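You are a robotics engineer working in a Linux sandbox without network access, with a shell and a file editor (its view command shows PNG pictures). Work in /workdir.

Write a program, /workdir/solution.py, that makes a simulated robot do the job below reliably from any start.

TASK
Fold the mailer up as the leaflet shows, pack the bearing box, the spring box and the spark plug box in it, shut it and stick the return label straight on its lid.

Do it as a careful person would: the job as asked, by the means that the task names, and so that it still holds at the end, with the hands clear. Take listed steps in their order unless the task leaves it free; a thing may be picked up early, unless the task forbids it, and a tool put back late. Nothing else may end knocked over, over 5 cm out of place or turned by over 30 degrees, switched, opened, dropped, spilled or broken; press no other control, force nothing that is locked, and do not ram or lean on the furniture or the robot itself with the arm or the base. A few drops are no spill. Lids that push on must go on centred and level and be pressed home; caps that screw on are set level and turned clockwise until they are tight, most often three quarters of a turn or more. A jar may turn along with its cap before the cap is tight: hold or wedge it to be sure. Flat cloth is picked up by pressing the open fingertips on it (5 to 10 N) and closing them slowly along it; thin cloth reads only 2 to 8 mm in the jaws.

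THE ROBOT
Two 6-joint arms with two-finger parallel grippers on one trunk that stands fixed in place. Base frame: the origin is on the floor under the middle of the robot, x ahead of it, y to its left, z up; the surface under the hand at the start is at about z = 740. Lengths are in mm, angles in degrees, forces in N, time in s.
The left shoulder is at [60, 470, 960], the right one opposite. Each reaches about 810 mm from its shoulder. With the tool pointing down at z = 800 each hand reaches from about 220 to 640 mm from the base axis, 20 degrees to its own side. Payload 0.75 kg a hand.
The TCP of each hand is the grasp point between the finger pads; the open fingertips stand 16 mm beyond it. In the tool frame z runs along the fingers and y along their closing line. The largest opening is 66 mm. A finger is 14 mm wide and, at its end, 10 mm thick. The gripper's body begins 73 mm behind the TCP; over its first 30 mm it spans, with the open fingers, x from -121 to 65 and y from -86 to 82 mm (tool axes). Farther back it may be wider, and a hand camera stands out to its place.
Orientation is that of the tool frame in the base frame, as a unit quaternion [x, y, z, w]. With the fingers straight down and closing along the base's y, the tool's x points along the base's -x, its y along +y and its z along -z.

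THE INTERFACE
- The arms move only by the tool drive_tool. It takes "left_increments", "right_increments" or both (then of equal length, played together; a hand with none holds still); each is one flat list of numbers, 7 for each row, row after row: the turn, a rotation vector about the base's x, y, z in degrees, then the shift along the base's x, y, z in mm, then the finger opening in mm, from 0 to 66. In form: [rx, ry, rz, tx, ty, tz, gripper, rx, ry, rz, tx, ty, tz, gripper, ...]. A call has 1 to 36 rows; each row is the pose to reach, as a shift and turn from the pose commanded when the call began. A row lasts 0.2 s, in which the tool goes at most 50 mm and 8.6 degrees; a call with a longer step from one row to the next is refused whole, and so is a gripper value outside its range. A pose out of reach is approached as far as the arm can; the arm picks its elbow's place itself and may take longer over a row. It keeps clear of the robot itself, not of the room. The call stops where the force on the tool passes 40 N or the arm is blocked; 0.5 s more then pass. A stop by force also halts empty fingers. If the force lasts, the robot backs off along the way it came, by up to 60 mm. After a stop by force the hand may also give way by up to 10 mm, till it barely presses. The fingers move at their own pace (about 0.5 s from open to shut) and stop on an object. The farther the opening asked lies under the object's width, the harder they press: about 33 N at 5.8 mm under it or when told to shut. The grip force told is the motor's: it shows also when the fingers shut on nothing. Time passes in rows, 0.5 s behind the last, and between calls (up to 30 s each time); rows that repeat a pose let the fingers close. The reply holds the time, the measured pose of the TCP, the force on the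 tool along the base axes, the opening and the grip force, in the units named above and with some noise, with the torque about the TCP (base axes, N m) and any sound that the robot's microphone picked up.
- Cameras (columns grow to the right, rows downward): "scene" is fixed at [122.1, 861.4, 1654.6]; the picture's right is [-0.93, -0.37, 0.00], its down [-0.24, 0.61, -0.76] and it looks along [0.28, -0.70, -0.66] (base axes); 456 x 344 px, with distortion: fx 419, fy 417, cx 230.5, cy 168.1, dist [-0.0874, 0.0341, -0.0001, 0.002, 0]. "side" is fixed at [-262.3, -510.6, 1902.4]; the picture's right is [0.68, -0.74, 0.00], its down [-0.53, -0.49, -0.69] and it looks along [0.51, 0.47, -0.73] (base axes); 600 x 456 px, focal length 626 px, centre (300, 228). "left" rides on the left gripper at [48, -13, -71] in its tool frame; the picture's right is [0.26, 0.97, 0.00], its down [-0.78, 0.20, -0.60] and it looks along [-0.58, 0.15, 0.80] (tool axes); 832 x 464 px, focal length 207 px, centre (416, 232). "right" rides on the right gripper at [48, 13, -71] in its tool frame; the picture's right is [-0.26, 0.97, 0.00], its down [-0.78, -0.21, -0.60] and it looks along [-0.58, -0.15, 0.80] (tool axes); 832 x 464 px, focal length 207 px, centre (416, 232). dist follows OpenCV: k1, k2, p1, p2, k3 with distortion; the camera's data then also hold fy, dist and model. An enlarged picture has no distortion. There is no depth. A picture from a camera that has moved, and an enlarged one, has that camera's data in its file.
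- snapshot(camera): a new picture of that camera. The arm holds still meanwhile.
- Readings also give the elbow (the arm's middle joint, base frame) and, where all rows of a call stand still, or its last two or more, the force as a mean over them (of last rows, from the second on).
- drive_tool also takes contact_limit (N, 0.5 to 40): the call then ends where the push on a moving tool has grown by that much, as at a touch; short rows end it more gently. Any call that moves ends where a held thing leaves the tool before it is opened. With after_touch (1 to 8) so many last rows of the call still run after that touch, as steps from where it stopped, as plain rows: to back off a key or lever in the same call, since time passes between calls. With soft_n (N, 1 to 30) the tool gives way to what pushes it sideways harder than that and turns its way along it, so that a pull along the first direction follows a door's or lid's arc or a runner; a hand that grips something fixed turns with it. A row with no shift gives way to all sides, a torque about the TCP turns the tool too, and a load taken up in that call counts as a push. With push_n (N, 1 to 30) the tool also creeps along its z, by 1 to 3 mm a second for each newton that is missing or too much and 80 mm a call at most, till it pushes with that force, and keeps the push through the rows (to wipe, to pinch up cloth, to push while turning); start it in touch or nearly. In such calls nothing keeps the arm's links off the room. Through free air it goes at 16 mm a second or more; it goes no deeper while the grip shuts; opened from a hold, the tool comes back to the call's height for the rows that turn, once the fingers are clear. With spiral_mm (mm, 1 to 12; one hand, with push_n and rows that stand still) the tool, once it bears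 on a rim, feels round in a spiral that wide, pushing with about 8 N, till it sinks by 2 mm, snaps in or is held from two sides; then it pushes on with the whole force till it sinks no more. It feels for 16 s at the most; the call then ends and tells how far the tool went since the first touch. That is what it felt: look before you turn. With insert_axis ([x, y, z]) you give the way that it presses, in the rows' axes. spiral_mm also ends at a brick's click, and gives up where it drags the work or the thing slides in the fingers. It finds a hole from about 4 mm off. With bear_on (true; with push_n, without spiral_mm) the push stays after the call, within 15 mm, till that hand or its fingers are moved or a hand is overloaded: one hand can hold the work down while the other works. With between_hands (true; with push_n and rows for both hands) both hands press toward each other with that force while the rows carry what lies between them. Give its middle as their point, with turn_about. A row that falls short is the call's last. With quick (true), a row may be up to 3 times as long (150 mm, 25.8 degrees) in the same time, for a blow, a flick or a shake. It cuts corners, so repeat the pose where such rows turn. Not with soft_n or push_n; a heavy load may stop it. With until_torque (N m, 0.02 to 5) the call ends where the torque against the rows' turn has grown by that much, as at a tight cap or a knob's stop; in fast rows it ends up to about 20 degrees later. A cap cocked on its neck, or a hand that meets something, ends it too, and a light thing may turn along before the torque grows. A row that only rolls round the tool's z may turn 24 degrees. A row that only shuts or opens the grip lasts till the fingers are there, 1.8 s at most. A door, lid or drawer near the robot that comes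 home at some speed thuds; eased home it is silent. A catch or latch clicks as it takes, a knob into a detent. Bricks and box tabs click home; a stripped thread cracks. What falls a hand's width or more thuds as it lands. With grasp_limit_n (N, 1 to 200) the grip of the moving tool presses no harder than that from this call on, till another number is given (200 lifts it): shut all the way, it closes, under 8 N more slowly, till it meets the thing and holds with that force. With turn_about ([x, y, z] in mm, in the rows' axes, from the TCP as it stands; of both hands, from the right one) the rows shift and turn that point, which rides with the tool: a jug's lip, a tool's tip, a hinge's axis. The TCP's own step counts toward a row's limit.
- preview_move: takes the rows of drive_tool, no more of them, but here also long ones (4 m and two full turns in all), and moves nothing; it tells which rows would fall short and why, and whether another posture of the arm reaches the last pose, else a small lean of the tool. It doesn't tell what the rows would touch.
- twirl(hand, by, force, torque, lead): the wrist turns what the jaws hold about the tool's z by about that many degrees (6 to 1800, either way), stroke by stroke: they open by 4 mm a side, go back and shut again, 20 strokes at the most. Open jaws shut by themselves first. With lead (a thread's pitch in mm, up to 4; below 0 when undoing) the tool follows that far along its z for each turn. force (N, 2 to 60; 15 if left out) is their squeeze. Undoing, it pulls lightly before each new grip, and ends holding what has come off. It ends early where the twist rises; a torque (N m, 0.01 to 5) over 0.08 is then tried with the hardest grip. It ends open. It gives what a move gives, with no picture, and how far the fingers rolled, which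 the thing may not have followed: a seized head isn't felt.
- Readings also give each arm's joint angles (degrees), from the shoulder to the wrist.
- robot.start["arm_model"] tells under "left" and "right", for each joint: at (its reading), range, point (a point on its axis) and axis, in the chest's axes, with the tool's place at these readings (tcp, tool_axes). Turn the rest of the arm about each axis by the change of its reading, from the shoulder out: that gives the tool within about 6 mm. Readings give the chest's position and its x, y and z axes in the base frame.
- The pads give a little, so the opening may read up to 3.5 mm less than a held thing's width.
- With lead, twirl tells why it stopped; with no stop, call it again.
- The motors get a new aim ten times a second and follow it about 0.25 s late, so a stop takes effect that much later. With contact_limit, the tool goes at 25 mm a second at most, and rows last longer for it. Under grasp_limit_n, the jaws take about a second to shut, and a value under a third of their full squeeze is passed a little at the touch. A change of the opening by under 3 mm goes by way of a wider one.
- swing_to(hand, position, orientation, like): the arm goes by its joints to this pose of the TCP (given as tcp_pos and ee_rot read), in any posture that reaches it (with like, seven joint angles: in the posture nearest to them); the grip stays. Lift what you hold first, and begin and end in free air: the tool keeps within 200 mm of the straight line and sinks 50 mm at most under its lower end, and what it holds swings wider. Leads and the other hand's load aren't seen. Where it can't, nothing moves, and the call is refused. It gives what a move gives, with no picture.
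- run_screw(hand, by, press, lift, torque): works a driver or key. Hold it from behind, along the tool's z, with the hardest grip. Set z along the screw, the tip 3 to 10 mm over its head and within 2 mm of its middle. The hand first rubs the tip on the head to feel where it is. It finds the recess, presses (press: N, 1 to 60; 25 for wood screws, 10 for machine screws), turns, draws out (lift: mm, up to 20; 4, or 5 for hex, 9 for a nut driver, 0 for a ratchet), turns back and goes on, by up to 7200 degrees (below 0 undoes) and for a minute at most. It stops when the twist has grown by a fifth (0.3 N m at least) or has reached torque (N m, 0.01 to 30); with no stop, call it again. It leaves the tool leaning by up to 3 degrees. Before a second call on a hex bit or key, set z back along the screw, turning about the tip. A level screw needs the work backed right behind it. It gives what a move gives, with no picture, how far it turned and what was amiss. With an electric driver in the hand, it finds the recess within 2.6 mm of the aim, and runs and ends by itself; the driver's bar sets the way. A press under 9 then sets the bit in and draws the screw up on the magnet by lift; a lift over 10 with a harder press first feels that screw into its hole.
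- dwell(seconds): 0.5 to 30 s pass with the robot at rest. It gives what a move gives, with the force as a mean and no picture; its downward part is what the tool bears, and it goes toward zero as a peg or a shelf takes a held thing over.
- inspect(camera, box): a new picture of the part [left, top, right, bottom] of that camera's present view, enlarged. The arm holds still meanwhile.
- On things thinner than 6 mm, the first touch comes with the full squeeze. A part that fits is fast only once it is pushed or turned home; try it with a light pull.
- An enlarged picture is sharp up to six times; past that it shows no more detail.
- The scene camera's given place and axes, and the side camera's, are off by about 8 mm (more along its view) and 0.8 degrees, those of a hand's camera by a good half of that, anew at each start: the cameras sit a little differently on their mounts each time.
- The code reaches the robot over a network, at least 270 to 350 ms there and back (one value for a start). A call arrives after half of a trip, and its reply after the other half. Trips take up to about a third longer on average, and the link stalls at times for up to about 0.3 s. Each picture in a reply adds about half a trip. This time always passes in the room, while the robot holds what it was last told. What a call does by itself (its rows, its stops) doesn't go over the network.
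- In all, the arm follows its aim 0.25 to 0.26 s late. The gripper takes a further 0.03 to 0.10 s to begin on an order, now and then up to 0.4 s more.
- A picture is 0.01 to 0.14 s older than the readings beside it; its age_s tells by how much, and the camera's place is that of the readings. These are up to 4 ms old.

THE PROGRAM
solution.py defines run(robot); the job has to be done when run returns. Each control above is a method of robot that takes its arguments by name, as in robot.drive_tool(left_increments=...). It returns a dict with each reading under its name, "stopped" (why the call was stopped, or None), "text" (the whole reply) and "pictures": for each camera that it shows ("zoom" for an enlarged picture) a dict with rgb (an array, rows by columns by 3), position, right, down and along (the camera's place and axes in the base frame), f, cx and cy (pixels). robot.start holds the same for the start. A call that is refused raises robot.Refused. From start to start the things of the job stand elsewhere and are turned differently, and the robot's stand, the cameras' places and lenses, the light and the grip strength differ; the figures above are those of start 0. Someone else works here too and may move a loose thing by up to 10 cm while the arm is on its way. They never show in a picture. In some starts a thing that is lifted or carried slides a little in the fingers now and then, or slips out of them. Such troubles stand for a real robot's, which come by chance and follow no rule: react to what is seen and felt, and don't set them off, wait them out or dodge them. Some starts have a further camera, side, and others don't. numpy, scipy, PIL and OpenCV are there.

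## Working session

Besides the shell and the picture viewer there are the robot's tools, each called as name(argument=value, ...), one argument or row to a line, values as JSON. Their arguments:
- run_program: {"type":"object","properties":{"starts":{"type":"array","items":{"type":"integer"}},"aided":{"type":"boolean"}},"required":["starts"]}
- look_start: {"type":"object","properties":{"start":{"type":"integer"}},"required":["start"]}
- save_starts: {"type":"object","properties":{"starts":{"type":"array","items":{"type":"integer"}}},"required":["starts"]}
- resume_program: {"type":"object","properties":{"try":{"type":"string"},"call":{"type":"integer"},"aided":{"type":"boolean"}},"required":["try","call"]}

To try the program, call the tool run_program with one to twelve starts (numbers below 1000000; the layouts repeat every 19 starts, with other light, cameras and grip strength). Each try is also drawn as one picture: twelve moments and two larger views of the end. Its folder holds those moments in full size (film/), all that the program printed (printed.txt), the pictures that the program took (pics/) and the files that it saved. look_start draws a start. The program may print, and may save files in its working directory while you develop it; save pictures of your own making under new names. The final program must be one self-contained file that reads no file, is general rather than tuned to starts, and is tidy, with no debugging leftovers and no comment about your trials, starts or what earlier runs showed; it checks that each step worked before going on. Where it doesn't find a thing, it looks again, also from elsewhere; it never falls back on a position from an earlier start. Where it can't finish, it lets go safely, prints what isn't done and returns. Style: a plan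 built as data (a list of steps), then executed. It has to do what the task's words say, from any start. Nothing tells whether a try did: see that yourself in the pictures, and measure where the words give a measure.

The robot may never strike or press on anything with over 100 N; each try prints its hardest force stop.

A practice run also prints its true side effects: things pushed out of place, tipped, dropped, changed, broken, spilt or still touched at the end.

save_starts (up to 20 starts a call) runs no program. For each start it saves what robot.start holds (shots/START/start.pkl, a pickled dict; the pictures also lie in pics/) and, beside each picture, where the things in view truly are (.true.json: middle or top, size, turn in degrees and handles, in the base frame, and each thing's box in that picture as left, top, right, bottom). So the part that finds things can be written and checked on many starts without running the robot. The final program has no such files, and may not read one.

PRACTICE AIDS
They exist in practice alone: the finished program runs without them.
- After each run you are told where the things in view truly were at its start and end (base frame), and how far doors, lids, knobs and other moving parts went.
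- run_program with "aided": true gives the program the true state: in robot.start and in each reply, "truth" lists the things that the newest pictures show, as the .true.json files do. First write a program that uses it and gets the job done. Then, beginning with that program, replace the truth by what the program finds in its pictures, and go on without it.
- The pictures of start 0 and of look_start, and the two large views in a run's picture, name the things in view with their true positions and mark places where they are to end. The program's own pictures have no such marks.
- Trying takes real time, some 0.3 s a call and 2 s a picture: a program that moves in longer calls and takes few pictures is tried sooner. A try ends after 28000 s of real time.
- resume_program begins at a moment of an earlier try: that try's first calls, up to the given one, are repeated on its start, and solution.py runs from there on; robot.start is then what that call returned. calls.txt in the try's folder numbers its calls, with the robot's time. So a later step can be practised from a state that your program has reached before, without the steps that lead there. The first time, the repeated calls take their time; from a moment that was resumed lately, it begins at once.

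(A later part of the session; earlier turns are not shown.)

```bash
cd /workdir; cat s/d_fold.py
```

```text
# ---------------------------------------------------------------- folding

PRESS, CLAMP_PRESS = 26.0, 15.0
FLAP_ROOM = block((-265, 265), (-62, 74), [20])
EAR_ROOM = np.vstack([block((-288, 288), (-60, 105), [20]), block((-264, 264), (-135, 150), [20])])
DRAG_SPOTS = [(name.format(hand), (s * x, y), bonus) for hand, s in SIDE.items() for name, x, y, bonus in (
    ('{} inner', 203, 0, 25), ('{} inner', 200, 38, 0), ('{} outer', 135, 30, 0), ('{} wing', 118, 183, 0),
    ('{} front ear', 126, -84, 0), ('front', 45, -88, 0), ('tuck', 45, 258, 0))]


def along(a, points):
    """Linear interpolation in a table of {angle: value}."""
    return vec([np.interp(a, list(points), column) for column in np.array([vec(v) for v in points.values()]).T])


class Flap:
    """A flap on a level hinge, as the flank of the shut fingers lifts it by its edge.

    panel: where the edge is; hinge: a point on the hinge; way: where the flap points when flat;
    reach: from there to the edge; stiff: the force that bends it; tilt: {angle: the hand's lean};
    camera: the side that the camera is on.
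    """

    def __init__(self, panel, hinge, way, reach, stiff, tilt, camera):
        self.panel, self.hinge, self.way, self.reach = panel, vec(*hinge, CARD / 2), way, reach
        self.stiff, self.tilt, self.camera = stiff, tilt, camera

    def angle(self, angles):
        """How far round the hinge the edge has come."""
        R, t = fold_up(angles)[self.panel]
        edge = R @ (self.hinge + self.way * self.reach) + t - self.hinge
        return np.degrees(np.arctan2(edge[2], edge @ self.way))

    def key(self, a, depth=0, gap=0, rise=0, squeeze=0, bend=0, down=0, rows=2, swing=False):
        """The edge lies `depth` up the flank; once the flap leans over, the fingertip bears on its face."""
        out, round_ = self.way * cosd(a) + Z * sind(a), Z * cosd(a) - self.way * sind(a)
        R = aim(lean(*along(a, self.tilt)), self.camera)
        flank = -np.sign(R[:, 1] @ self.way)
        over = (R[:, 1] * flank * FLANK - R[:, 2]) @ round_ < 0
        r, depth = (self.reach - depth, 0) if over else (self.reach, depth)
        return Key(self.hinge + out * r - round_ * CARD / 2 + self.way * gap + Z * rise, R, 0,
                   (round_ * bend - out * squeeze) * self.stiff - Z * down, rows,
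                   (0, flank * (FINGER + FLANK * depth), -depth), swing)


LID_FLAP = Flap('left wing', (-113, 56.5), Y, 158, 1.8, {0: (-4, -8), 25: (-13, 0), 50: (-20, 12), 80: (-26, 14)}, -X + Y * 0.3)
FRONT_FLAP = Flap('front', (88, -56.5), -Y, 63, 4.5, {0: (0, 10), 34: (3, 8), 60: (9, 5), 100: (18, -5)}, X)
FRONT_WALL = Flap('front', (45, -56.5), -Y, 63, 4.5,
                  {45: (-10, 3), 75: (-15, 0), 100: (-15, -11), 125: (-15, -24), 151: (-20, -32)}, -X)
SIDE_FLAP = {hand: Flap(f'{hand} inner', (s * 169.7, -2), s * X, 63.3, 2.5, {0: (-s * 9, 0), 52: (-s * 7, 0)}, Y)
             for hand, s in SIDE.items()}


class Holding(Watching):
    """One hand keeps the mailer in place while the other works. A hold is (hand, the way to hold, its details)."""

    def press(self, hand, spot, tilt, camera):
        """Press the blank to the table at this spot."""
        body, p = lean(*tilt), vec(*spot, CARD + 1.5)
        R = aim(body, camera)
        return [Key((SIDE[hand] * 190, -25, 110), R, 0, swing=True), Key(p + body * 80 + Z * 8), Key(p + Z * 8),
                Key(p, rows=2), Key(p, push=-Z * PRESS, rows=3)]

    def clamp(self, hand, x=42, tilt=36):
        """Take the front wall in the jaws and press the tray to the table with it."""
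        s = SIDE[hand]
        body = lean(s * tilt, 0)
        p, R = vec(s * x, -56.5, 45), aim(body, -s * X)
        return [Key((s * 190, -100, 150), R, 44, swing=True), Key(p + body * 70 - Y * 44), Key(p + body * 50 - Y * 4),
                Key(p - Y * 4), Key(p, grip=0, rows=5), Key(rows=2), Key(push=-Z * CLAMP_PRESS, rows=3)]

    def steady(self, hand):
        """Press on top of a side wall, clear of the lid and its wing."""
        s = SIDE[hand]
        p, R = vec(s * 101, 0, 68), aim(lean(s * 38, 0), -s * X)
        return [Key(p + (s * 90, -20, 80), R, 0, swing=True), Key(p + (s * 8, 0, 25)), Key(p + Z * 3, rows=3),
                Key(p, push=(-s * 4, 0, -24), rows=4)]

    def let_go(self):
        if not self.held:
            return
        (hand, how, *_), self.held = self.held, None
        s, (p, R) = SIDE[hand], self.where(hand)
        if how == 'clamp':
            keys = [Key(rows=3), Key(grip=24, rows=3), Key(p - R[:, 2] * 50, rows=4), Key(p - R[:, 2] * 70 - Y * 44),
                    Key((s * 190, -100, 150))]
        else:
            keys = [Key(rows=2), Key(p + Z * 12, rows=2), Key(p + Z * 12 - R[:, 2] * 80), Key((s * 190, -25, 140))]
        self.go(**{hand: keys})

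    def hand_over(self, hold):
        """Press with the other hand before letting go: with its lid half raised, the blank easily tips over."""
        hand, _, *details = hold
        self.go(**{hand: self.press(hand, *details)})
        self.let_go()
        self.held = hold

    def secure(self, hold):
        """Have the mailer held this way or not at all, and know where it is."""
        if self.held and hold and hold[:2] == (OTHER[self.held[0]], 'press'):
            self.hand_over(hold)
        if hold != self.held or hold and self.m.astray(hold[0]) > 8:
            self.let_go()
        if not self.fresh:
            self.look()
        if hold != self.held:
            (hand, how, *details), before = hold, self.mailer
            self.held = hold
            self.go(**{hand: getattr(self, how)(hand, *details)})
            self.look()
            if not self.mailer.near(before, 10, 6):
                raise Failed('the mailer has moved')
            if how == 'clamp' and self.m.opening(hand) > 8:
                raise Failed('the front wall is not between the jaws')

    def both(self, hand, keys, inward=0):
        """Play these keys while the holding hand takes up their sideways push."""
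        press = Z * self.m.arms[OTHER[hand]].push[2] + inward
        self.go(**{hand: keys, OTHER[hand]: [Key(push=press - k.push * (0.8, 0.8, 0), rows=k.rows) for k in keys]})


class Sliding(Holding):
    """Moving the blank over the table."""

    def station(self, stage):
        """Where the mailer is to lie at a stage of the work: within reach, and clear of the leaflet and the feeder."""
        x, y, yaw = (355, 50, -69) if stage in ('back', 'front') else (370, 20, -92)
        while stage == 'back' and x > 280 and self.leaflet.into(Frame(x, y, yaw).out(PANELS['tuck'][3]))[:, 1].max() > -18:
            x -= 5
        needed = filled([EAR_ROOM if stage == 'ears' else FLAP_ROOM])
        while y < 130 and distance(Frame(x, y, yaw).out(needed), self.feeder()) < 8:
            y += 5
        return Frame(x, y, yaw)

    def glide(self, goal, part, steps):
        """The blank's places on this part of the way to the goal, as it turns about its middle."""
        a, b, spin = self.mailer.moved(y=50), goal.moved(y=50), wrap(goal.yaw - self.mailer.yaw)
        return [Frame(*(a.origin + (b.origin - a.origin) * t)[:2], a.yaw + spin * t).moved(y=-50)
                for t in np.linspace(0, part, steps)]

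    def standing(self, height=12):
        """The panels that stand this high over the table, as convex bodies."""
        slabs = [np.vstack([outline - Z * CARD / 2, outline + Z * CARD / 2]) @ R.T + t
                 for outline, (R, t) in zip(OUTLINES, fold_up(self.angles).values())]
        return [slab for slab in slabs if slab[:, 2].max() > height]

    def drag_spot(self, hand, places):
        """The path of the flat spot farthest to this hand's side that it can follow along these places, and its axes."""
        placed, out = fold_up(self.angles), -SIDE[hand]
        paths = [(np.array([place.out((*spot, CARD + 3.5)) for place in places]), bonus) for name, spot, bonus in DRAG_SPOTS
                 if (placed[name][0] @ (*spot, 0) + placed[name][1])[2] < 4]
        standing = self.standing()
        for path, _ in sorted(paths, key=lambda option: -min(out * option[0][:, 1]) - option[1])[:6]:
            marks = [(path[i] + Z * z, places[i]) for i, z in ((0, 90), (0, 0), (len(path) // 2, 0), (-1, 0), (-1, 90))]
            for tilt, camera in (((0, 25), -X), ((0, 25), X), ((-22, 0), -out * Y), ((-18, 0), out * Y),
                                 ((14, 20), -X), ((26, 24), -X - out * Y / 2), ((-6, 3), -X)):
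                R = aim(lean(tilt[0], out * tilt[1]), camera)
                if (all(self.room(hand, p, R, 0, map(place.out, standing)) > 6 for p, place in marks)
                        and self.m.can(hand, WORLD, [Key(marks[0][0], R, swing=True), *(Key(p) for p, _ in marks)])):
                    return path, R
        return None

    def drag(self, goal):
        """Slide the blank under two fingertips, as far toward the goal as they can take it in one go."""
        spin, shift = abs(wrap(goal.yaw - self.mailer.yaw)), np.linalg.norm(goal.origin - self.mailer.origin)
        for part in min(1.15, 60 / (spin + 1)) * 0.8 ** np.arange(10):
            places = self.glide(goal, part, int(part * np.hypot(shift / 4.5, spin / 1.3)) + 3)
            left, right = (self.drag_spot(hand, places) for hand in HANDS)
            if left and right and min(left[0][:, 1] - right[0][:, 1]) > 215:
                break
        else:
            raise Failed('no two spots of the blank are in reach')
        keys = {}
        for hand, (path, R) in zip(HANDS, (left, right)):
            pulls = [Key(b, push=unit(b - a + 1e-6) * 6.6 - Z * 12, rows=1) for a, b in zip(path, path[1:])]
            keys[hand] = [Key(path[0] + Z * 90, R, 0, swing=True), Key(path[0] + Z * 10, rows=4), Key(path[0], rows=2),
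                          Key(path[0], push=-Z * 12, rows=3), *pulls, Key(push=pulls[-1].push, rows=2), Key(rows=3),
                          Key(path[-1] + Z * 90)]
        self.go(WORLD, **keys)
        self.mailer = self.glide(goal, part * 0.85, 2)[-1]

    def lies_at(self, goal):
        miss = goal.origin - self.mailer.origin
        return abs(miss[0]) < 8 and abs(miss[1]) < 10 and abs(wrap(goal.yaw - self.mailer.yaw)) < 3.5

    def slide(self, stage):
        goal = self.station(stage)
        for _ in range(12):
            if self.lies_at(goal):
                return
            self.drag(goal)
            self.look()
        raise Failed('the blank does not slide into place')

    def carry(self, stage):
        """Move the tray by the wall that is in the jaws."""
        goal, hand = self.station(stage), self.held[0]
        for _ in range(3):
            if self.lies_at(goal):
                return
            p, R = self.where(hand)
            rows = int(max(np.linalg.norm(goal.out(p) - self.mailer.out(p)) / 8, abs(wrap(goal.yaw - self.mailer.yaw)) / 2)) + 3
            self.go(**{hand: [Key(p + Z, rows=3)]})
            self.go(goal, **{hand: [Key(p + Z, R, rows=rows), Key(p, rows=2), Key(push=-Z * CLAMP_PRESS, rows=3)]})
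            self.mailer = goal
            self.look()
        raise Failed('the tray does not slide into place')


class Folding(Sliding):
    """Making a tray of the blank."""

    def nick(self, hand, flap, squeeze, angle):
        """Slide the fingertip along the table up to the edge and lift it by friction, so that it stays a little up."""
        self.go(**{hand: [flap.key(0, gap=8, rise=90, rows=None, swing=True), flap.key(0, gap=8, rise=8, rows=None),
                          flap.key(0, gap=6, rise=2), flap.key(0, gap=5, down=3)]})
        self.both(hand, [flap.key(0, squeeze=squeeze / 2, down=3, rows=3), flap.key(0, squeeze=squeeze, down=2, rows=2),
                         flap.key(0, squeeze=squeeze)]
                  + [flap.key(a, squeeze=squeeze, bend=min(a / 14, 1)) for a in angle * vec(0.08, 0.18, 0.32, 0.5, 0.75, 1)]
                  + [flap.key(angle * 0.7, squeeze=squeeze * 0.7, bend=0.6), flap.key(angle * 0.45, squeeze=0.5),
                     flap.key(angle * 0.45, gap=12), flap.key(angle * 0.45, gap=15, rise=50, rows=3)])

    def reach_behind(self, hand, flap, depth):
        """Bring the fingertip down behind the raised edge; tells the flap's angle."""
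        rest = flap.angle(self.angles)
        self.go(**{hand: [flap.key(rest, depth, gap=14, rise=60, rows=None, swing=True), flap.key(rest, depth, gap=12, rows=None)]})
        return rest

    def ease(self, hand, flap, start, end, depth):
        """Let the flap come back to rest against the finger, and leave it."""
        self.both(hand, [flap.key(a, depth, rows=1) for a in np.linspace(start, end, int((start - end) / 9) + 2)[1:]]
                  + [flap.key(end, depth, gap=12), flap.key(end, depth, gap=15, rise=depth + 35)])

    def lift(self, hand, flap, angle, depth, squeeze, seconds):
        """Bend a nicked flap on to this angle and keep it there a while."""
        depth = min(depth, flap.reach * sind(flap.angle(self.angles)) - 1.5)
        start = self.reach_behind(hand, flap, depth)
        self.both(hand, [flap.key(start, depth, squeeze=squeeze / 2, rows=3)]
                  + [flap.key(a, depth, squeeze=squeeze * np.interp(a, (35, 75), (1, 0)), bend=min((a - start) / 25, 1))
                     for a in np.linspace(start, angle, int((angle - start) / 11) + 2)[1:]])
        self.m.wait(seconds)
        self.ease(hand, flap, angle, angle * 0.42, depth)

    def bear(self, panel, angles, spot, R, gap=0, force=2, rows=2, beside=()):
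        """The shut fingers bear on the outer face of a panel, or of those beside it, with their tips at this spot."""
        placed = fold_up(angles)
        Rf, tf = placed[panel]
        p, normal = Rf @ vec(*spot, 0) + tf, Rf[:, 2]
        off = stand_off(p, R, np.vstack([FACES[name] @ placed[name][0].T + placed[name][1] for name in (panel, *beside)]), -normal)
        return Key(p - normal * (off + gap), R, 0, normal * (0 if gap else force), rows)

    def set_back_wall(self):
        """Bend the back wall far over, so that it springs back to upright."""
        def key(a, bend=1, **how):
            x, y, bent, force, *tilt = along(a, {90: (-114, 198, 8, 2, -32, 22), 105: (-104, 176, 7, 2.5, -40, 24),
                                                 120: (-88, 148, 5, 3, -44, 26), 134: (-72, 112, 0, 5, -38, 24),
                                                 140: (-70, 109, 0, 5.5, -34, 20), 144: (-70, 109, 0, 10 + 2 * self.tries, -33, 19)})
            push = self.bear('back', {'back': a, 'lid': bent * bend}, (x, y), aim(lean(*tilt), LID_FLAP.camera),
                             force=force, beside=['lid', 'left wing'], **how)
            push.push -= Z * bend * np.interp(a, (110, 144), (0, 4))
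            return push
        rest = min(self.reach_behind('left', LID_FLAP, 13), 80)
        self.both('left', [LID_FLAP.key(a, 13, squeeze=np.interp(a, (35, 75), (1, 0)), bend=(a - rest) / (85 - rest))
                           for a in np.linspace(rest, 85, 7)] + [key(a) for a in (92, 100, 107, 114, 120, 125, 130, 134, 140, 144)])
        self.m.wait(15)
        end = key(82, 0, gap=12)
        self.go(left=[key(a, 0, gap=1, rows=1) for a in np.linspace(142, 88, 11)] + [end, Key(end.p + (-90, 0, 30))])

    def set_front_wall(self):
        rest = self.reach_behind('left', FRONT_WALL, 10)
        self.both('left', [FRONT_WALL.key(a, 10, bend=np.interp(a, (rest, 100, 140, 151), (0.1, 1, 1, 1.7)),
                                          squeeze=np.interp(a, (40, 80), (0.5, 0))) for a in np.linspace(rest, 151, 12)])
        self.m.wait(15)
        self.ease('left', FRONT_WALL, 151, 80, 10)

    def push_over(self, hand, key, start, angle, seconds=15):
        """Push a small flap from its angle far over, keep it there and let it come back to square."""
        out, first, last = X * SIDE[hand], key(start, gap=10), key(80, gap=12)
        self.go(**{hand: [Key(first.p + out * 50 + Z * 80, first.R, 0, swing=True), Key(first.p + out * 8 + Z * 22), first]
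                   + [key(a) for a in np.linspace(start, angle, 12)]})
        self.m.wait(seconds)
        self.go(**{hand: [key(a, gap=2, rows=1) for a in np.linspace(angle, 85, 8)] + [last, Key(last.p + out * 25 + Z * 22), Key(last.p + out * 60 + Z * 70)]})

    def fold_ear(self, hand, wall, angle=155, seconds=15):
        s, w, ear = SIDE[hand], 1 if wall == 'back' else -1, f'{hand} {wall} ear'
        poses = {'front': {0: (-1, 47, 50), 80: (-12, 48, 3), 155: (0, 43, 21)},
                 'back': {0: (0, 42, -60), 80: (-20, 42, 6), 155: (-21, 37, -3)}}[wall]

        def key(a, **how):
            return self.bear(ear, {**self.angles, ear: a}, (s * (138 - w * 4), w * 74), slant(*along(a, poses), s), **how)
        self.push_over(hand, key, self.angles[ear], angle, seconds)

    def nudge_back_wall(self, hand):
        """Folding the ears has pushed the back wall out: stand it up again."""
        s = SIDE[hand]

        def key(a, **how):
            return self.bear(f'{hand} wing', {'back': a, 'lid': 3}, (s * 122, 178), slant(9, 20, 5, s), force=1, **how)
        start, end = key(min(66, self.angles['back'] - 4), gap=8), key(82, gap=8, rows=4)
        self.go(**{hand: [Key(start.p + (s * 90, 0, 30), start.R, 0, swing=True), start] + [key(a) for a in (72, 80, 88, 93, 93)]
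                   + [end, Key(end.p + (s * 90, 0, 30))]})

    def side_key(self, hand, outer, top, inner, reach, tilt, grip=0, force=0, squeeze=0, gap=0, rows=2):
        """The inner finger bears on the inner wall, its tip `reach` from that wall's hinge."""
        s, total = SIDE[hand], outer + top + inner
        Rf, tf = fold_up({f'{hand} outer': outer, f'{hand} top': top, f'{hand} inner': inner})[f'{hand} inner']
        R = turn(Y * s * tilt) @ aim(lean(0, -12), polar(90 - s * np.interp(total, (45, 70, 210, 240), (0, 15, 15, 0))))
        depth = 60 - reach if total + tilt < 105 else 0
        flank = (FINGER + FLANK * depth) * np.interp(total + tilt, (170, 190), (1, 0))
        p = Rf @ vec(s * (173.1 + reach + depth), -4, 0) + tf + X * s * gap
        return Key(p, R, grip, Rf[:, 2] * force - Rf[:, 0] * s * squeeze, rows,
                   (0, -s * np.sign(R[0, 1]) * (grip / 2 + flank), -depth))

    def side_path(self, hand, table):
        return [self.side_key(hand, *row) for (a, _), (b, n) in zip(table, table[1:])
                for row in np.linspace(a, b, n + 1)[1:]]

    def raise_side(self, hand):
        """Stand the side flap up by its edge, and let it spring back part of the way."""
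        outer, curl = self.angles[f'{hand} outer'], self.angles[f'{hand} inner']
        start = self.side_key(hand, outer, curl, curl, 50, 4, gap=12, rows=None)
        self.go(**{hand: [Key(start.p + Z * 80, start.R, 0, at=start.at, swing=True), start]})
        rising = [((2, 12, 26, 50, 6, 0, 2, 5), 4), ((13, 13, 28, 50, 10, 0, 2, 3), 3), ((45, 15, 32, 50, 16, 0, 2, 1), 4),
                  ((88, 17, 36, 52, 16, 0, 2, 0), 6)]
        self.both(hand, self.side_path(hand, [((outer, curl, curl, 50, 4, 0, 0, 0), 0), ((outer, curl, curl, 50, 4, 0, 0, 6), 2),
                                              *(row for row in rising if row[0][0] > outer - 10)]))
        self.m.wait(4)
        end = self.side_key(hand, 44, 8, 20, 50, 16, gap=14)
        self.both(hand, self.side_path(hand, [rising[-1], ((44, 8, 20, 50, 16, 0, 0, 0), 8)]) + [end, Key(end.p + Z * 40, at=end.at)])

    def roll_side(self, hand):
        """Roll the side over the ears. The push begins close to the narrow top, so that the hinge under it creases first."""
        s, outer, curl = SIDE[hand], self.angles[f'{hand} outer'], self.angles[f'{hand} inner']
        top, inner = curl * 0.7, curl * 1.3
        start = self.side_key(hand, outer, top, inner, 12, 9, 56)
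        self.go(**{hand: [Key(start.p + (s * 14, 0, 70), start.R, 56, at=start.at, swing=True), Key(start.p + (s * 10, 0, 8), at=start.at)]})
        path = [((outer, top, inner, 12, 9, 56, 0, 0), 0), ((outer, top, inner, 12, 9, 56, 3, 0), 3),
                ((90, top + 8, inner + 4, 12, 14, 56, 6, -1), 6), ((91, 64, inner + 8, 12, 14, 56, 11, -2), 5),
                ((91, 97, min(inner + 8, 56), 13, 8, 56, 12, -2), 5)]
        self.both(hand, self.side_path(hand, path))
        self.m.wait(4)
        self.go(**{hand: self.side_path(hand, [path[-1], ((90, 96, 54, 32, 4, 44, 5, 0), 4), ((90, 90, 68, 45, -2, 30, 4, 0), 3)])})
        self.lock_side(hand)

    def lock_side(self, hand):
        """Pinch the double wall and rock the jaws, which draws the inner wall down, till its tabs click home."""
        s = SIDE[hand]

        def key(tilt, grip, rows):
            return Key((s * 99, -5, 36), turn(Y * s * tilt) @ aim(lean(0, -12), Y), grip, rows=rows, at=(0, 0, -14))
        for tilt in (9, 11, 13):
            self.go(**{hand: [key(tilt, 24, 3), key(tilt, 0, 5), key(tilt, 0, 1), key(-4 - tilt, 0, 7), key(-4 - tilt, 0, 2)]})
            if 'click' in self.m.heard:
                break
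        self.go(**{hand: [key(0, 12, 3), key(0, 30, 3)]})
        self.seat_side(hand)

    def seat_side(self, hand):
        """Press on the fold till the tabs are home."""
        s = SIDE[hand]
        p, R = vec(s * 99, -6, 67.5), aim(lean(0, -12), Y)
        self.go(**{hand: [Key(p + (s, 0, 22), R), Key(p + Z * 15, grip=0, rows=4), Key(p + Z * 3, rows=3), Key(p, push=-Z * 28, rows=6),
                          Key(push=-Z * 28, rows=6), Key(p + Z * 2, rows=3), Key(p + (s * 20, 0, 50))]})
```

```bash
cd /workdir; cat s/c_see.py
```

```text
# ---------------------------------------------------------------- seeing

PLATFORM = block((-150, 178), (-620, 620), (770, 835))
TABLE_TOP = block((290, 680), (-480, 520), [TABLE])
ARM_ERRORS = vec([1.5] * 6 + [0.45] * 3 + [3] * 3 + [0.5])


def ramp(x, low, high):
    """From -1 at low to 1 at high."""
    return np.clip((2 * x - low - high) / (high - low), -1, 1)


def polygon(uv):
    return (np.clip(uv, -2e4, 2e4) * 16).round().astype(np.int32)


class View:
    """A picture, its camera's true place as far as that is known, and how like each kind of thing its pixels are.

    hiding: the bodies that block the view; dark: those that must not be taken for the table.
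    """

    def __init__(self, picture, hiding, dark):
        self.R = np.column_stack([picture['right'], picture['down'], picture['along']])
        self.position, self.f, self.centre = vec(picture['position']), picture['f'], vec(picture['cx'], picture['cy']) - 0.5
        raw, self.swell = picture['rgb'].astype(np.float32), 0.0
        self.clear = cv2.erode(1 - self.silhouette(hiding, raw), np.ones((9, 9), np.uint8))
        on_table = self.silhouette([TABLE_TOP], raw)
        bare = on_table * self.clear > self.silhouette(dark, raw)
        grey = self.table_colour(raw[bare] if bare.sum() > 999 else raw.reshape(-1, 3))
        rgb = raw * (grey.mean() / grey).astype(np.float32)
        self.card = np.sqrt(np.maximum(rgb[..., 0] - 0.7 * np.maximum(rgb[..., 2], 2 * rgb[..., 2] - 160), 0) + 10)
        red, green, blue = cv2.split(cv2.GaussianBlur(rgb, (0, 0), 0.7))
        total = red + green + blue + 20
        warm, leafy = (red - blue) / total, (2 * green - red - blue) / total
        glaring = np.minimum(ramp(raw[..., :2].min(2), 215, 240), ramp(raw[..., 1] - raw[..., 2], 15, 35))
        dazzling = ramp(raw.min(2), 215, 240)
        like = {'mailer': np.minimum(ramp(warm, 0.04, 0.1), ramp(leafy, 0.11, 0.07)),
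                'bearing box': ramp(warm, -0.07, -0.14),
                'spring box': np.minimum(ramp(leafy, 0.05, 0.11), ramp(warm, 0.1, 0.06)),
                'spark plug box': np.maximum(np.minimum(ramp(leafy, 0.055, 0.1), ramp(warm, 0.06, 0.11)), glaring),
                'paper': np.maximum(np.minimum(ramp(total / grey.sum(), 1.7, 2.2), ramp(abs(warm), 0.09, 0.05)), dazzling)}
        like['card, not floor'] = np.minimum(like['mailer'], 0.2 + 0.8 * on_table.astype(np.float32))
        self.like = {thing: image * self.clear for thing, image in like.items()}

    @staticmethod
    def table_colour(pixels):
        """The table is darker than all the rest on it."""
        total = pixels.sum(1)
        return np.median(pixels[total <= np.percentile(total, 15) * 1.5], axis=0) + 1

    def moved(self, change):
        """The same picture from a camera that is turned and shifted a little."""
        view = copy.copy(self)
        view.R, view.position = turn(change[:3]) @ self.R, self.position + change[3:]
        return view

    def depth(self, points):
        return (points - self.position) @ self.R[:, 2]

    def project(self, points):
        local = (points - self.position) @ self.R
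        return local[..., :2] / np.maximum(local[..., 2:], 1) * self.f + self.centre

    def outline(self, corners):
        """The outline in the picture of a convex body, as far as it lies before the camera."""
        depth = self.depth(corners) - 5
        ahead, behind, a, b = corners[depth > 0], corners[depth <= 0], depth[depth > 0], depth[depth <= 0]
        cut = ahead[:, None] + (behind - ahead[:, None]) * (a[:, None] / (a[:, None] - b))[..., None]
        return cv2.convexHull(polygon(self.project(np.vstack([ahead, cut.reshape(-1, 3)])))) if len(ahead) else None

    def silhouette(self, bodies, image):
        """Ones where these convex bodies stand in the picture."""
        mask = np.zeros(image.shape[:2], np.uint8)
        for outline in map(self.outline, bodies):
            if outline is not None:
                cv2.fillConvexPoly(mask, outline, 1, shift=4)
        return mask

    def sample(self, image, uv):
        return cv2.remap(image, uv.astype(np.float32), None, cv2.INTER_LINEAR)


def plan_view(views, thing, z, corner, cells, cell):
    """How like the thing each spot of the level z looks, from -1 to 1; columns run along x and rows along y."""
    x, y = np.meshgrid(*(c + np.arange(n) * cell for c, n in zip(corner, cells)))
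    pixels = [view.project(np.dstack([x, y, x * 0 + z])) for view in views]
    seen = sum(view.sample(view.like[thing], uv) for view, uv in zip(views, pixels))
    return (seen / (0.2 + sum(view.sample(view.clear, uv) for view, uv in zip(views, pixels)))).astype(np.float32)


def search(views, thing, z, inside, outside, region, yaws, cell=4):
    """Where on the level z a flat shape fits best, and how well (up to 1).

    The thing is to be seen within the outlines `inside`, and not in the rest of those `outside`.
    """
    size = int(np.linalg.norm(np.vstack(outside)[:, :2], axis=1).max() / cell) + 2
    (x0, x1), (y0, y1) = region
    plan = plan_view(views, thing, z, vec(x0, y0) - size * cell, vec(x1 - x0, y1 - y0) // cell + 2 * size + 1, cell)
    best = None, -1
    for yaw in yaws:
        shape = np.zeros((2 * size + 1,) * 2, np.float32)
        for value, outlines in ((-1, outside), (1, inside)):
            for outline in outlines:
                cv2.fillPoly(shape, [polygon((outline @ turn(Z * yaw).T)[:, :2] / cell + size)], value, shift=4)
        shape /= np.where(shape > 0, (shape > 0).sum(), (shape < 0).sum()) * 2
        _, score, _, (column, row) = cv2.minMaxLoc(cv2.matchTemplate(plan, shape, cv2.TM_CCORR))
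        if score > best[1]:
            best = Frame(x0 + column * cell, y0 + row * cell, yaw), score
    return best


def measure(views, thing, body, place):
    """Fit the outline of a convex body that lies near this place; also tells the share of its outline that is seen."""
    for reach in (12, 8, 5, 4):
        edges, steps = [], np.linspace(-reach, reach, 25)
        for view in views:
            ring = ConvexHull(view.project(place.out(body))).vertices
            points = np.vstack([np.linspace(a, b, 13)[1:-1] for a, b in zip(body[ring], body[np.roll(ring, -1)])])
            uv = view.project(place.out(points))
            ahead = np.repeat(uv[1::11] - uv[::11], 11, 0)
            normal = ahead[:, ::-1] * (1, -1) / np.linalg.norm(ahead, axis=1, keepdims=True)
            seen = view.sample(view.like[thing], uv[:, None] + normal[:, None] * steps[:, None])
            found = (seen[:, :6].mean(1) > 0.3) & (seen[:, -3:].mean(1) < -0.3)
            edges.append((points, uv + normal * seen.mean(1)[:, None] * reach, normal, found))

        def errors(x):
            return np.concatenate([(((view.project(place.moved(*x[:3]).out(points)) - uv) * normal).sum(1) + x[3]) * found
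                                   for view, (points, uv, normal, found) in zip(views, edges)] + [x * (0.02, 0.02, 0.02, 0.3)])
        fit = least_squares(errors, np.zeros(4), loss='cauchy', f_scale=reach / 6)
        place = place.moved(*fit.x[:3])
    return place, np.mean((abs(fit.fun[:-4]) < 2) & np.concatenate([e[-1] for e in edges]))


def rectangle(length, width):
    return np.array([(x * length / 2, y * width / 2, 0) for x, y in ((-1, -1), (1, -1), (1, 1), (-1, 1))])


def grown(outline, margin):
    """A convex outline round this one, about `margin` away."""
    points = (outline[:, None] + np.array([polar(a) for a in range(0, 360, 30)]) * margin).reshape(-1, 3)
    return points[ConvexHull(points[:, :2]).vertices]


def make_rim():
    """Samples along all panels' edges: their panel, place, outward direction, and the hinge that they lie on, or 0."""
    rim = []
    for i, (*_, outline) in enumerate(PANELS.values()):
        for a, b in zip(outline, np.roll(outline, -1, 0)):
            out, n = unit(np.cross(b - a, Z)), int(np.linalg.norm(b - a) / 6)
            for p in (a + (b - a) * (k + 0.5) / n for k in range(n)):
                beyond = panel_at(p[:2] + out[:2] * 1.5)
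                rim.append((i, p, out, max(i, beyond) if beyond >= 0 else 0))
    return [np.array(column) for column in zip(*rim)]


def panel_at(xy):
    column, row = np.moveaxis(np.clip(xy + 300.5, 0, 599).astype(int), -1, 0)
    return BLANK[row, column]


OUTLINES = [outline for *_, outline in PANELS.values()]
BLANK = np.full((600, 600), -1, np.int16)
for number, panel_outline in enumerate(OUTLINES):
    cv2.fillPoly(BLANK, [polygon(panel_outline[:, :2] + 300)], number, shift=4)
RIM_PANEL, RIM_POINT, RIM_OUT, RIM_HINGE = make_rim()


class Shape:
    """The mailer at a place, with its hinges at these angles."""

    def __init__(self, place, angles):
        placed = fold_up(angles).values()
        self.place, self.angles = place, angles
        self.R, self.shift = place.R @ np.array([R for R, _ in placed]), place.out([t for _, t in placed])

    def points(self, panels, flat):
        return np.einsum('nij,nj->ni', self.R[panels], flat) + self.shift[panels]

    def eyes(self, view):
        """The camera's place in each panel's flat frame."""
        return np.einsum('ki,kij->kj', view.position - self.shift, self.R)

    def cast(self, view, points):
        """How far beyond each point the line of sight to it first meets the mailer."""
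        eyes, rays = self.eyes(view)[:, None], (points - view.position) @ self.R
        part = (CARD / 2 - eyes[..., 2]) / (rays[..., 2] + 1e-9)
        met = panel_at(eyes[..., :2] + rays[..., :2] * part[..., None]) == np.arange(len(PANELS))[:, None]
        return (np.where(met & (part > 0), part, np.inf).min(0) - 1) * np.linalg.norm(rays[0], axis=1)

    def rim(self, view):
        """The edges in sight: panel, flat place, pixel, outward direction there, length, and whether card lies beyond."""
        sight = self.eyes(view)[RIM_PANEL] - RIM_POINT
        inside, bent = sight[:, 2] > 0, np.array([bend_of(name, self.angles) > 25 for name in PANELS])
        cut_shows = ((sight * RIM_OUT).sum(1) > 0) & ((self.R[RIM_PANEL, 2] * RIM_OUT).sum(1) > 0.4) & (RIM_HINGE == 0)
        flat = RIM_POINT + np.outer((inside ^ cut_shows) - 0.5, Z * CARD)
        points = self.points(RIM_PANEL, flat)
        uv = view.project(points)
        seen = ((RIM_HINGE == 0) | (bent[RIM_HINGE] & ~inside)) & (view.sample(view.clear, uv[None])[0] > 0)
        seen[seen] = self.cast(view, self.points(RIM_PANEL, RIM_POINT + RIM_OUT)[seen]) > -2.5
        panels, flat, uv, out = RIM_PANEL[seen], flat[seen], uv[seen], RIM_OUT[seen]
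        ahead = view.project(self.points(panels, flat + np.cross(Z, out))) - uv
        length = np.linalg.norm(ahead, axis=1) + 1e-9
        normal = ahead[:, ::-1] * (-1, 1) * ((inside[seen] * 2 - 1) / length)[:, None]
        depth = view.depth(points[seen])[:, None]
        beyond = view.position + np.column_stack([(uv + normal * 4 - view.centre) / view.f, np.ones(len(uv))]) * depth @ view.R.T
        return panels, flat, uv, normal, length, np.isfinite(self.cast(view, beyond))


def contrast(view, uv, normal, on_card, reach):
    """How strongly the picture shows an edge at each step along these normals; edges before other card are fainter."""
    steps = np.linspace(-reach, reach, 25)
    image = view.card if reach < 8 else cv2.blur(view.card, (int(reach / 8) * 2 + 1,) * 2)
    at, across = uv[:, None] + normal[:, None] * steps[:, None], normal[:, None] * max(0.9, reach / 10)
    drop = sum(view.sample(image, at + aside - across) - view.sample(image, at + aside + across)
               for aside in np.multiply.outer((-1.2, 0, 1.2), normal[:, None, ::-1] * (1, -1))) / 3
    return steps, np.where(on_card[:, None], 2.2 * abs(drop), drop) * view.sample(view.clear, at)


def find_edges(view, shape, reach):
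    """For edges of the shape: panel, flat place, where the picture shows them, their normal there, and a weight."""
    panels, flat, uv, normal, length, on_card = shape.rim(view)
    if not len(uv):
        return panels, flat, uv, normal, length
    steps, drop = contrast(view, uv, normal, on_card, reach)
    k = (drop * np.exp(-0.7 * (steps / reach) ** 2))[:, 1:-1].argmax(1) + 1
    a, b, c = (drop[np.arange(len(k)), k + i] for i in (-1, 0, 1))
    offset = steps[k] + np.clip((a - c) / np.minimum(a - 2 * b + c, -1e-6), -1, 1) * reach / 24
    weight = np.clip(b / 1.5 - 0.2, 0, 1) * np.minimum(length, 1) * np.where(on_card, 0.4, 1)
    return panels, flat, uv + normal * offset[:, None], normal, weight


def align(model, sigma, reaches):
    """Fit a model's numbers, zero with these deviations, to the edges. The model gives a shape and views for them.

    Returns the numbers, how uncertain they remain, and for each view the share of edges that it shows in their places.
    """
    x = np.zeros(len(sigma))
    for reach in reaches:
        shape, views = model(x)
        edges = [find_edges(view, shape, reach) for view in views]

        def errors(x):
            shape, views = model(x)
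            return np.concatenate([((view.project(shape.points(panels, flat)) - uv) * normal).sum(1) + view.swell
                                   for view, (panels, flat, uv, normal, _) in zip(views, edges)])
        error, weight, scale = errors(x), np.concatenate([e[-1] for e in edges]), max(0.5, reach / 4)
        slope = np.column_stack([(errors(x + d) - error) / 0.01 for d in np.eye(len(x)) * 0.01])
        step = x * 0
        for _ in range(5):
            weighted = slope.T * (weight / 6 / (scale ** 2 + (error + slope @ step) ** 2))
            spread = np.linalg.inv(weighted @ slope + np.diag(sigma ** -2.0))
            step = -spread @ (weighted @ error + x / sigma ** 2)
        x = x + step
    hits = np.split((abs(errors(x)) < 1) & (weight > 0), np.cumsum([len(e[-1]) for e in edges])[:-1])
    return x, np.sqrt(np.diag(spread)), np.array([(h.sum() + 5) / (len(h) + 10) for h in hits])


def cover(views, shape):
    """How much card the pictures show within the shape's outline, less what else they show there."""
    total = 0
    for view in views:
        mask = np.zeros_like(view.clear)
        for outline, R, shift in zip(OUTLINES, shape.R, shape.shift):
            cv2.fillPoly(mask, [polygon(view.project(outline @ R.T + shift))], 1, shift=4)
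        total += cv2.mean(view.like['card, not floor'], mask)[0] * cv2.countNonZero(mask)
    return total


def likeness(views, shape):
    """The cover, and what the pictures show of the shape's edges."""
    total = cover(views, shape)
    for view in views:
        _, _, uv, normal, length, on_card = shape.rim(view)
        if len(uv):
            steps, drop = contrast(view, uv, normal, on_card, 2.5)
            crowd = np.maximum(np.exp(-cdist(uv, uv, 'sqeuclidean') / 18) @ length / 1.25, 1)
            total += 30 * (np.clip((drop * (1 - (steps / 4) ** 2)).max(1) / 1.2, 0, 1) - 0.5) @ (length / crowd)
    return total


def shove(views, shape, strides):
    """Move the shape over the table till it covers the card in the pictures."""
    best = cover(views, shape)
    for stride in strides:
        for _ in range(12):
            tries = [Shape(shape.place.moved(*step), shape.angles) for step in np.vstack([np.eye(3), -np.eye(3)]) * stride * (1, 1, 0.4)]
            covers = [cover(views, other) for other in tries]
            if max(covers) <= best:
                break
            shape, best = tries[np.argmax(covers)], max(covers)
    return shape


def merit(views, shape, likely):
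    """The likeness; in doubt, the likely angles win."""
    return likeness(views, shape) - sum(3 * min(abs(shape.angles[hinge] - a), 20) for hinge, a in likely.items())


def swivel(views, shape, hinge, likely):
    """Turn one hinge to the angle that the pictures bear out best."""
    angles = shape.angles[hinge], *np.arange(-20 * ('ear' in hinge), 94 if hinge.endswith(('outer', 'inner')) else 126, 4.0)
    return max((Shape(shape.place, {**shape.angles, hinge: a}) for a in angles), key=lambda other: merit(views, other, likely))


def refine(views, shape, hinges, reaches):
    """Fit place and angles to the edges; also tells the share of the edges that are seen in their places."""
    def model(x):
        move, bend, cameras = np.split(x, (3, 3 + len(HINGES)))
        angles = {hinge: shape.angles[hinge] + a for hinge, a in zip(HINGES, bend)}
        return Shape(shape.place.moved(*move), angles), list(map(View.moved, views, cameras.reshape(-1, 6)))
    play = [8 if hinge in hinges else 3 if abs(shape.angles[hinge]) > 3 else 0.3 for hinge in HINGES]
    x, _, hits = align(model, np.r_[8, 8, 3, play, ([0.12] * 3 + [0.6] * 3) * len(views)], reaches)
    return model(x)[0], hits.mean()


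def follow(views, shape, bends, doubtful):
    """The mailer as it is now, from how it was and how it may have been bent. Doubtful hinges may be at any angle."""
    fits = []
    for guess in ({}, bends)[:1 + bool(bends)]:
        unmoved = Shape(shape.place, {**shape.angles, **guess})
        fit = max((refine(views, start, bends, (10, 7, 5, 3)) for start in (shove(views, unmoved, (20, 6)), unmoved)),
                  key=lambda rough: rough[1])[0]
        for hinge in doubtful:
            fit = swivel(views, fit, hinge, bends)
        fits.append(refine(views, fit, bends, (5, 3, 2, 2)))
    return max(fits, key=lambda fit: merit(views, fit[0], bends))


class Shot(View):
    """A hand camera's picture, with the robot's own parts left out."""

    def __init__(self, motion, hand, dark):
        super().__init__(motion.robot.snapshot(camera=hand)['pictures'][hand],
                         motion.bodies(hand)[:2] + motion.bodies(OTHER[hand]) + [PLATFORM], dark)
        self.hand, self.q = hand, motion.arms[hand].read(motion.reply)
        p, R = forward(hand, self.q)
        self.mount = R.T @ self.R, (self.position - p) @ R

    def corrected(self, errors):
        """The picture's true place, given the errors of the joints (6) and of the camera's mount (6), and its blur."""
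        view, (p, R) = copy.copy(self), forward(self.hand, self.q + np.radians(errors[:6]))
        view.R, view.position = R @ turn(errors[6:9]) @ self.mount[0], p + R @ (self.mount[1] + errors[9:12])
        view.swell = errors[12]
        return view


def calibrate(shots):
    """From many pictures of the flat blank: its place, and the errors of both arms and their cameras."""
    rough, score = search(shots, 'mailer', TABLE, OUTLINES, [grown(outline, 30) for outline in OUTLINES],
                          ((180, 600), (-280, 250)), range(0, 360, 5), 8)

    def model(x):
        errors = dict(zip(HANDS, x[3:].reshape(2, -1)))
        return Shape(rough.moved(*x[:3]), {}), [shot.corrected(errors[shot.hand]) for shot in shots]
    x, _, hits = align(model, np.r_[30, 30, 8, ARM_ERRORS, ARM_ERRORS], (40, 28, 20, 14, 10, 7, 5, 3, 2, 2))
    if score < 0.3 or np.median(hits) < 0.7:
        raise Failed('the flat mailer is not to be seen')
    return rough.moved(*x[:3]), dict(zip(HANDS, x[3:].reshape(2, -1)))
```

```bash
cd /workdir; cp solution.py old/solution_085.py; cp -r s old/s_085; python3 -m pyflakes solution.py 2>/dev/null; grep -n "open(\|truth\|pickle" solution.py; wc solution.py
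```

```text
 1939 12813 98690 solution.py
```

run_program(
  starts=[145,146,147,148,149,150,151,152,153,154,155,163],
)

```text
start 145: the program ran to its end; ended at 1944 s after 616 calls; force stops 0; side effects: none; picture: runs/085_start145/film.png
truly, at the start (base frame, mm): mailer middle [317.0, 3.0, 741.0], turned -93.0 degrees; bearing box middle [303.0, 391.0, 749.0], turned -157.0 degrees; mailer inside top [321.0, 3.0, 743.0], turned -93.0 degrees; spring box middle [586.0, 172.0, 749.0], turned 45.0 degrees; spark plug box middle [491.0, 305.0, 751.0], turned 15.0 degrees; return label middle [517.0, -401.0, 815.0], turned -120.0 degrees; mailer right outer wall middle [312.0, -132.0, 741.0], turned to -0.0 degrees (shut 90.0, open 0.0); mailer right back ear middle [399.0, -126.0, 741.0], turned to 0.0 degrees (shut 90.0, open 0.0); mailer right wall top middle [310.0, -167.0, 741.0], turned to 0.0 degrees (shut 90.0, open 0.0); mailer back wall middle [406.0, -1.0, 741.0], turned to -0.0 degrees (shut 90.0, open 0.0); mailer right front ear middle [225.0, -118.0, 741.0], turned to -0.0 degrees (shut 90.0, open 0.0); mailer right inner wall middle [308.0, -201.0, 741.0], turned to 0.0 degrees (shut 90.0, open 0.0); mailer front wall middle [230.0, 7.0, 741.0], turned to -0.0 degrees (shut 90.0, open 0.0); mailer right lid wing middle [487.0, -120.0, 741.0], turned to 0.0 degrees (shut 90.0, open 0.0); mailer lid middle [492.0, -5.0, 741.0], turned to -0.0 degrees (shut 90.0, open 0.0); mailer left back ear middle [410.0, 124.0, 741.0], turned to 0.0 degrees (shut 90.0, open 0.0)
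truly, at the end (base frame, mm): mailer middle [351.0, 21.0, 741.0], turned -87.0 degrees; bearing box middle [352.0, 63.0, 752.0], turned 2.0 degrees; mailer inside top [355.0, 22.0, 743.0], turned -87.0 degrees; spring box middle [358.0, -25.0, 752.0], turned 2.0 degrees; spark plug box middle [355.0, 11.0, 754.0], turned -177.0 degrees; return label middle [352.0, 0.0, 804.0], turned -88.0 degrees; label feeder middle [554.0, -422.0, 777.0], turned -120.0 degrees; mailer left wall top middle [347.0, 121.0, 804.0], turned to 91.0 degrees (shut 90.0, open 0.0); mailer left back ear middle [377.0, 123.0, 771.0], turned to 89.5 degrees (shut 90.0, open 0.0); mailer left outer wall middle [346.0, 125.0, 773.0], turned to 89.6 degrees (shut 90.0, open 0.0); mailer left lid wing middle [348.0, 112.0, 779.0], turned to 93.4 degrees (shut 90.0, open 0.0); mailer left inner wall middle [347.0, 118.0, 773.0], turned to 88.3 degrees (shut 90.0, open 0.0); mailer right wall top middle [356.0, -79.0, 805.0], turned to 89.3 degrees (shut 90.0, open 0.0); mailer left front ear middle [315.0, 120.0, 772.0], turned to 89.5 degrees (shut 90.0, open 0.0); mailer right back ear middle [387.0, -77.0, 771.0], turned to 89.5 degrees (shut 90.0, open 0.0); mailer right outer wall middle [356.0, -82.0, 773.0], turned to 89.6 degrees (shut 90.0, open 0.0)
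truly, parts that move: mailer right outer wall turns from 90 (shut) to 0 (open) degrees: -0 at the start, -0 to 90.5 on the way, 89.6 at the end; mailer right back ear turns from 90 (shut) to 0 (open) degrees: 0 at the start, -14.1 to 153.1 on the way, 89.5 at the end; mailer right wall top turns from 90 (shut) to 0 (open) degrees: 0 at the start, -0.2 to 99.4 on the way, 89.3 at the end; mailer back wall turns from 90 (shut) to 0 (open) degrees: -0 at the start, -0 to 148.8 on the way, 91.2 at the end; mailer right front ear turns from 90 (shut) to 0 (open) degrees: -0 at the start, -24 to 152.6 on the way, 89.6 at the end; mailer right inner wall turns from 90 (shut) to 0 (open) degrees: 0 at the start, 0 to 101.4 on the way, 90.1 at the end; mailer front wall turns from 90 (shut) to 0 (open) degrees: -0 at the start, -0 to 146.7 on the way, 89 at the end; mailer right lid wing turns from 90 (shut) to 0 (open) degrees: 0 at the start, 0 to 161.6 on the way, 95.6 at the end
484 s, fold the back wall up: it does not stay
The mailer is folded, packed, shut and labelled.

start 146: the program ran to its end; ended at 1949 s after 638 calls; force stops 1, the hardest at 40 N; side effects: none; picture: runs/085_start146/film.png
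truly, at the start (base frame, mm): mailer middle [329.0, 16.0, 741.0], turned -89.0 degrees; bearing box middle [503.0, 439.0, 749.0], turned 165.0 degrees; mailer inside top [333.0, 16.0, 743.0], turned -89.0 degrees; spring box middle [468.0, 249.0, 749.0], turned -161.0 degrees; spark plug box middle [594.0, 366.0, 751.0], turned -113.0 degrees; return label middle [452.0, -254.0, 815.0], turned -103.0 degrees; mailer back wall middle [417.0, 18.0, 741.0], turned to -0.0 degrees (shut 90.0, open 0.0); mailer right outer wall middle [332.0, -119.0, 741.0], turned to -0.0 degrees (shut 90.0, open 0.0); mailer right back ear middle [418.0, -107.0, 741.0], turned to 0.0 degrees (shut 90.0, open 0.0); mailer front wall middle [241.0, 14.0, 741.0], turned to 0.0 degrees (shut 90.0, open 0.0); mailer right wall top middle [333.0, -154.0, 741.0], turned to 0.0 degrees (shut 90.0, open 0.0); mailer left inner wall middle [323.0, 220.0, 741.0], turned to 0.0 degrees (shut 90.0, open 0.0); mailer right front ear middle [245.0, -111.0, 741.0], turned to -0.0 degrees (shut 90.0, open 0.0); mailer right inner wall middle [334.0, -188.0, 741.0], turned to 0.0 degrees (shut 90.0, open 0.0); mailer lid middle [503.0, 20.0, 741.0], turned to -0.0 degrees (shut 90.0, open 0.0); mailer left wall top middle [324.0, 186.0, 741.0], turned to 0.0 degrees (shut 90.0, open 0.0)
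truly, at the end (base frame, mm): mailer middle [344.0, 70.0, 741.0], turned -89.0 degrees; bearing box middle [347.0, 115.0, 752.0], turned 90.0 degrees; mailer inside top [348.0, 71.0, 743.0], turned -89.0 degrees; spring box middle [352.0, 23.0, 752.0], turned -179.0 degrees; spark plug box middle [348.0, 62.0, 754.0], turned -179.0 degrees; return label middle [343.0, 48.0, 804.0], turned -91.0 degrees; label feeder middle [494.0, -264.0, 777.0], turned -103.0 degrees; mailer left wall top middle [343.0, 171.0, 805.0], turned to 88.8 degrees (shut 90.0, open 0.0); mailer left back ear middle [374.0, 171.0, 771.0], turned to 89.5 degrees (shut 90.0, open 0.0); mailer left outer wall middle [343.0, 174.0, 773.0], turned to 89.6 degrees (shut 90.0, open 0.0); mailer left lid wing middle [345.0, 161.0, 779.0], turned to 93.6 degrees (shut 90.0, open 0.0); mailer left inner wall middle [343.0, 167.0, 774.0], turned to 90.6 degrees (shut 90.0, open 0.0); mailer left front ear middle [312.0, 170.0, 772.0], turned to 89.5 degrees (shut 90.0, open 0.0); mailer lid middle [345.0, 70.0, 802.0], turned to 92.1 degrees (shut 90.0, open 0.0); mailer back wall middle [400.0, 71.0, 773.0], turned to 90.4 degrees (shut 90.0, open 0.0); mailer right wall top middle [345.0, -30.0, 804.0], turned to 92.8 degrees (shut 90.0, open 0.0)
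truly, parts that move: mailer back wall turns from 90 (shut) to 0 (open) degrees: -0 at the start, -0 to 145.3 on the way, 90.4 at the end; mailer right outer wall turns from 90 (shut) to 0 (open) degrees: -0 at the start, -0 to 90.5 on the way, 89.6 at the end; mailer right back ear turns from 90 (shut) to 0 (open) degrees: 0 at the start, -21.1 to 154.2 on the way, 89.5 at the end; mailer front wall turns from 90 (shut) to 0 (open) degrees: 0 at the start, 0 to 147.3 on the way, 90.1 at the end; mailer right wall top turns from 90 (shut) to 0 (open) degrees: 0 at the start, -0.2 to 97.6 on the way, 92.8 at the end; mailer left inner wall turns from 90 (shut) to 0 (open) degrees: 0 at the start, 0 to 99.7 on the way, 90.6 at the end; mailer right front ear turns from 90 (shut) to 0 (open) degrees: -0 at the start, -25.9 to 151.9 on the way, 89.5 at the end; mailer right inner wall turns from 90 (shut) to 0 (open) degrees: 0 at the start, 0 to 99.9 on the way, 86.5 at the end
1730 s, stick the label on: stopped in row 2 (left hand): the force on the tool passed its limit at 40 N (the readings are from after the stop); the commanded pose is now the measured one
1775 s, stick the label on: the mailer has moved
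The mailer is folded, packed, shut and labelled.

start 147: the program ran to its end; ended at 2091 s after 684 calls; force stops 1, the hardest at 47 N; side effects: none; picture: runs/085_start147/film.png
truly, at the start (base frame, mm): mailer middle [368.0, 41.0, 741.0], turned -100.0 degrees; bearing box middle [742.0, 273.0, 749.0], turned -8.0 degrees; mailer inside top [372.0, 40.0, 743.0], turned -100.0 degrees; spring box middle [505.0, 355.0, 749.0], turned -138.0 degrees; spark plug box middle [387.0, 374.0, 751.0], turned 79.0 degrees; return label middle [590.0, -357.0, 815.0], turned -81.0 degrees; mailer right outer wall middle [344.0, -92.0, 741.0], turned to -0.0 degrees (shut 90.0, open 0.0); mailer right wall top middle [338.0, -126.0, 741.0], turned to 0.0 degrees (shut 90.0, open 0.0); mailer right front ear middle [261.0, -66.0, 741.0], turned to -0.0 degrees (shut 90.0, open 0.0); mailer right inner wall middle [332.0, -160.0, 741.0], turned to 0.0 degrees (shut 90.0, open 0.0); mailer right back ear middle [431.0, -97.0, 741.0], turned to 0.0 degrees (shut 90.0, open 0.0); mailer front wall middle [282.0, 57.0, 741.0], turned to -0.0 degrees (shut 90.0, open 0.0); mailer back wall middle [455.0, 25.0, 741.0], turned to -0.0 degrees (shut 90.0, open 0.0); mailer right lid wing middle [520.0, -104.0, 741.0], turned to 0.0 degrees (shut 90.0, open 0.0); mailer lid middle [540.0, 10.0, 741.0], turned to -0.0 degrees (shut 90.0, open 0.0); mailer left wall top middle [399.0, 208.0, 741.0], turned to 0.0 degrees (shut 90.0, open 0.0)
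truly, at the end (base frame, mm): mailer middle [345.0, 22.0, 741.0], turned -91.0 degrees; bearing box middle [351.0, 67.0, 752.0], turned -1.0 degrees; mailer inside top [349.0, 22.0, 743.0], turned -91.0 degrees; spring box middle [350.0, -23.0, 752.0], turned -1.0 degrees; spark plug box middle [350.0, 18.0, 754.0], turned 178.0 degrees; return label middle [342.0, 1.0, 804.0], turned -90.0 degrees; mailer left wall top middle [347.0, 122.0, 805.0], turned to 88.7 degrees (shut 90.0, open 0.0); label feeder middle [632.0, -351.0, 777.0], turned -81.0 degrees; mailer left back ear middle [378.0, 121.0, 771.0], turned to 89.5 degrees (shut 90.0, open 0.0); mailer left outer wall middle [347.0, 126.0, 773.0], turned to 89.6 degrees (shut 90.0, open 0.0); mailer left lid wing middle [347.0, 113.0, 779.0], turned to 93.0 degrees (shut 90.0, open 0.0); mailer right wall top middle [342.0, -78.0, 805.0], turned to 90.0 degrees (shut 90.0, open 0.0); mailer left inner wall middle [347.0, 118.0, 774.0], turned to 90.7 degrees (shut 90.0, open 0.0); mailer left front ear middle [315.0, 123.0, 772.0], turned to 89.5 degrees (shut 90.0, open 0.0); mailer right back ear middle [373.0, -79.0, 771.0], turned to 89.5 degrees (shut 90.0, open 0.0); mailer right outer wall middle [342.0, -82.0, 773.0], turned to 89.6 degrees (shut 90.0, open 0.0)
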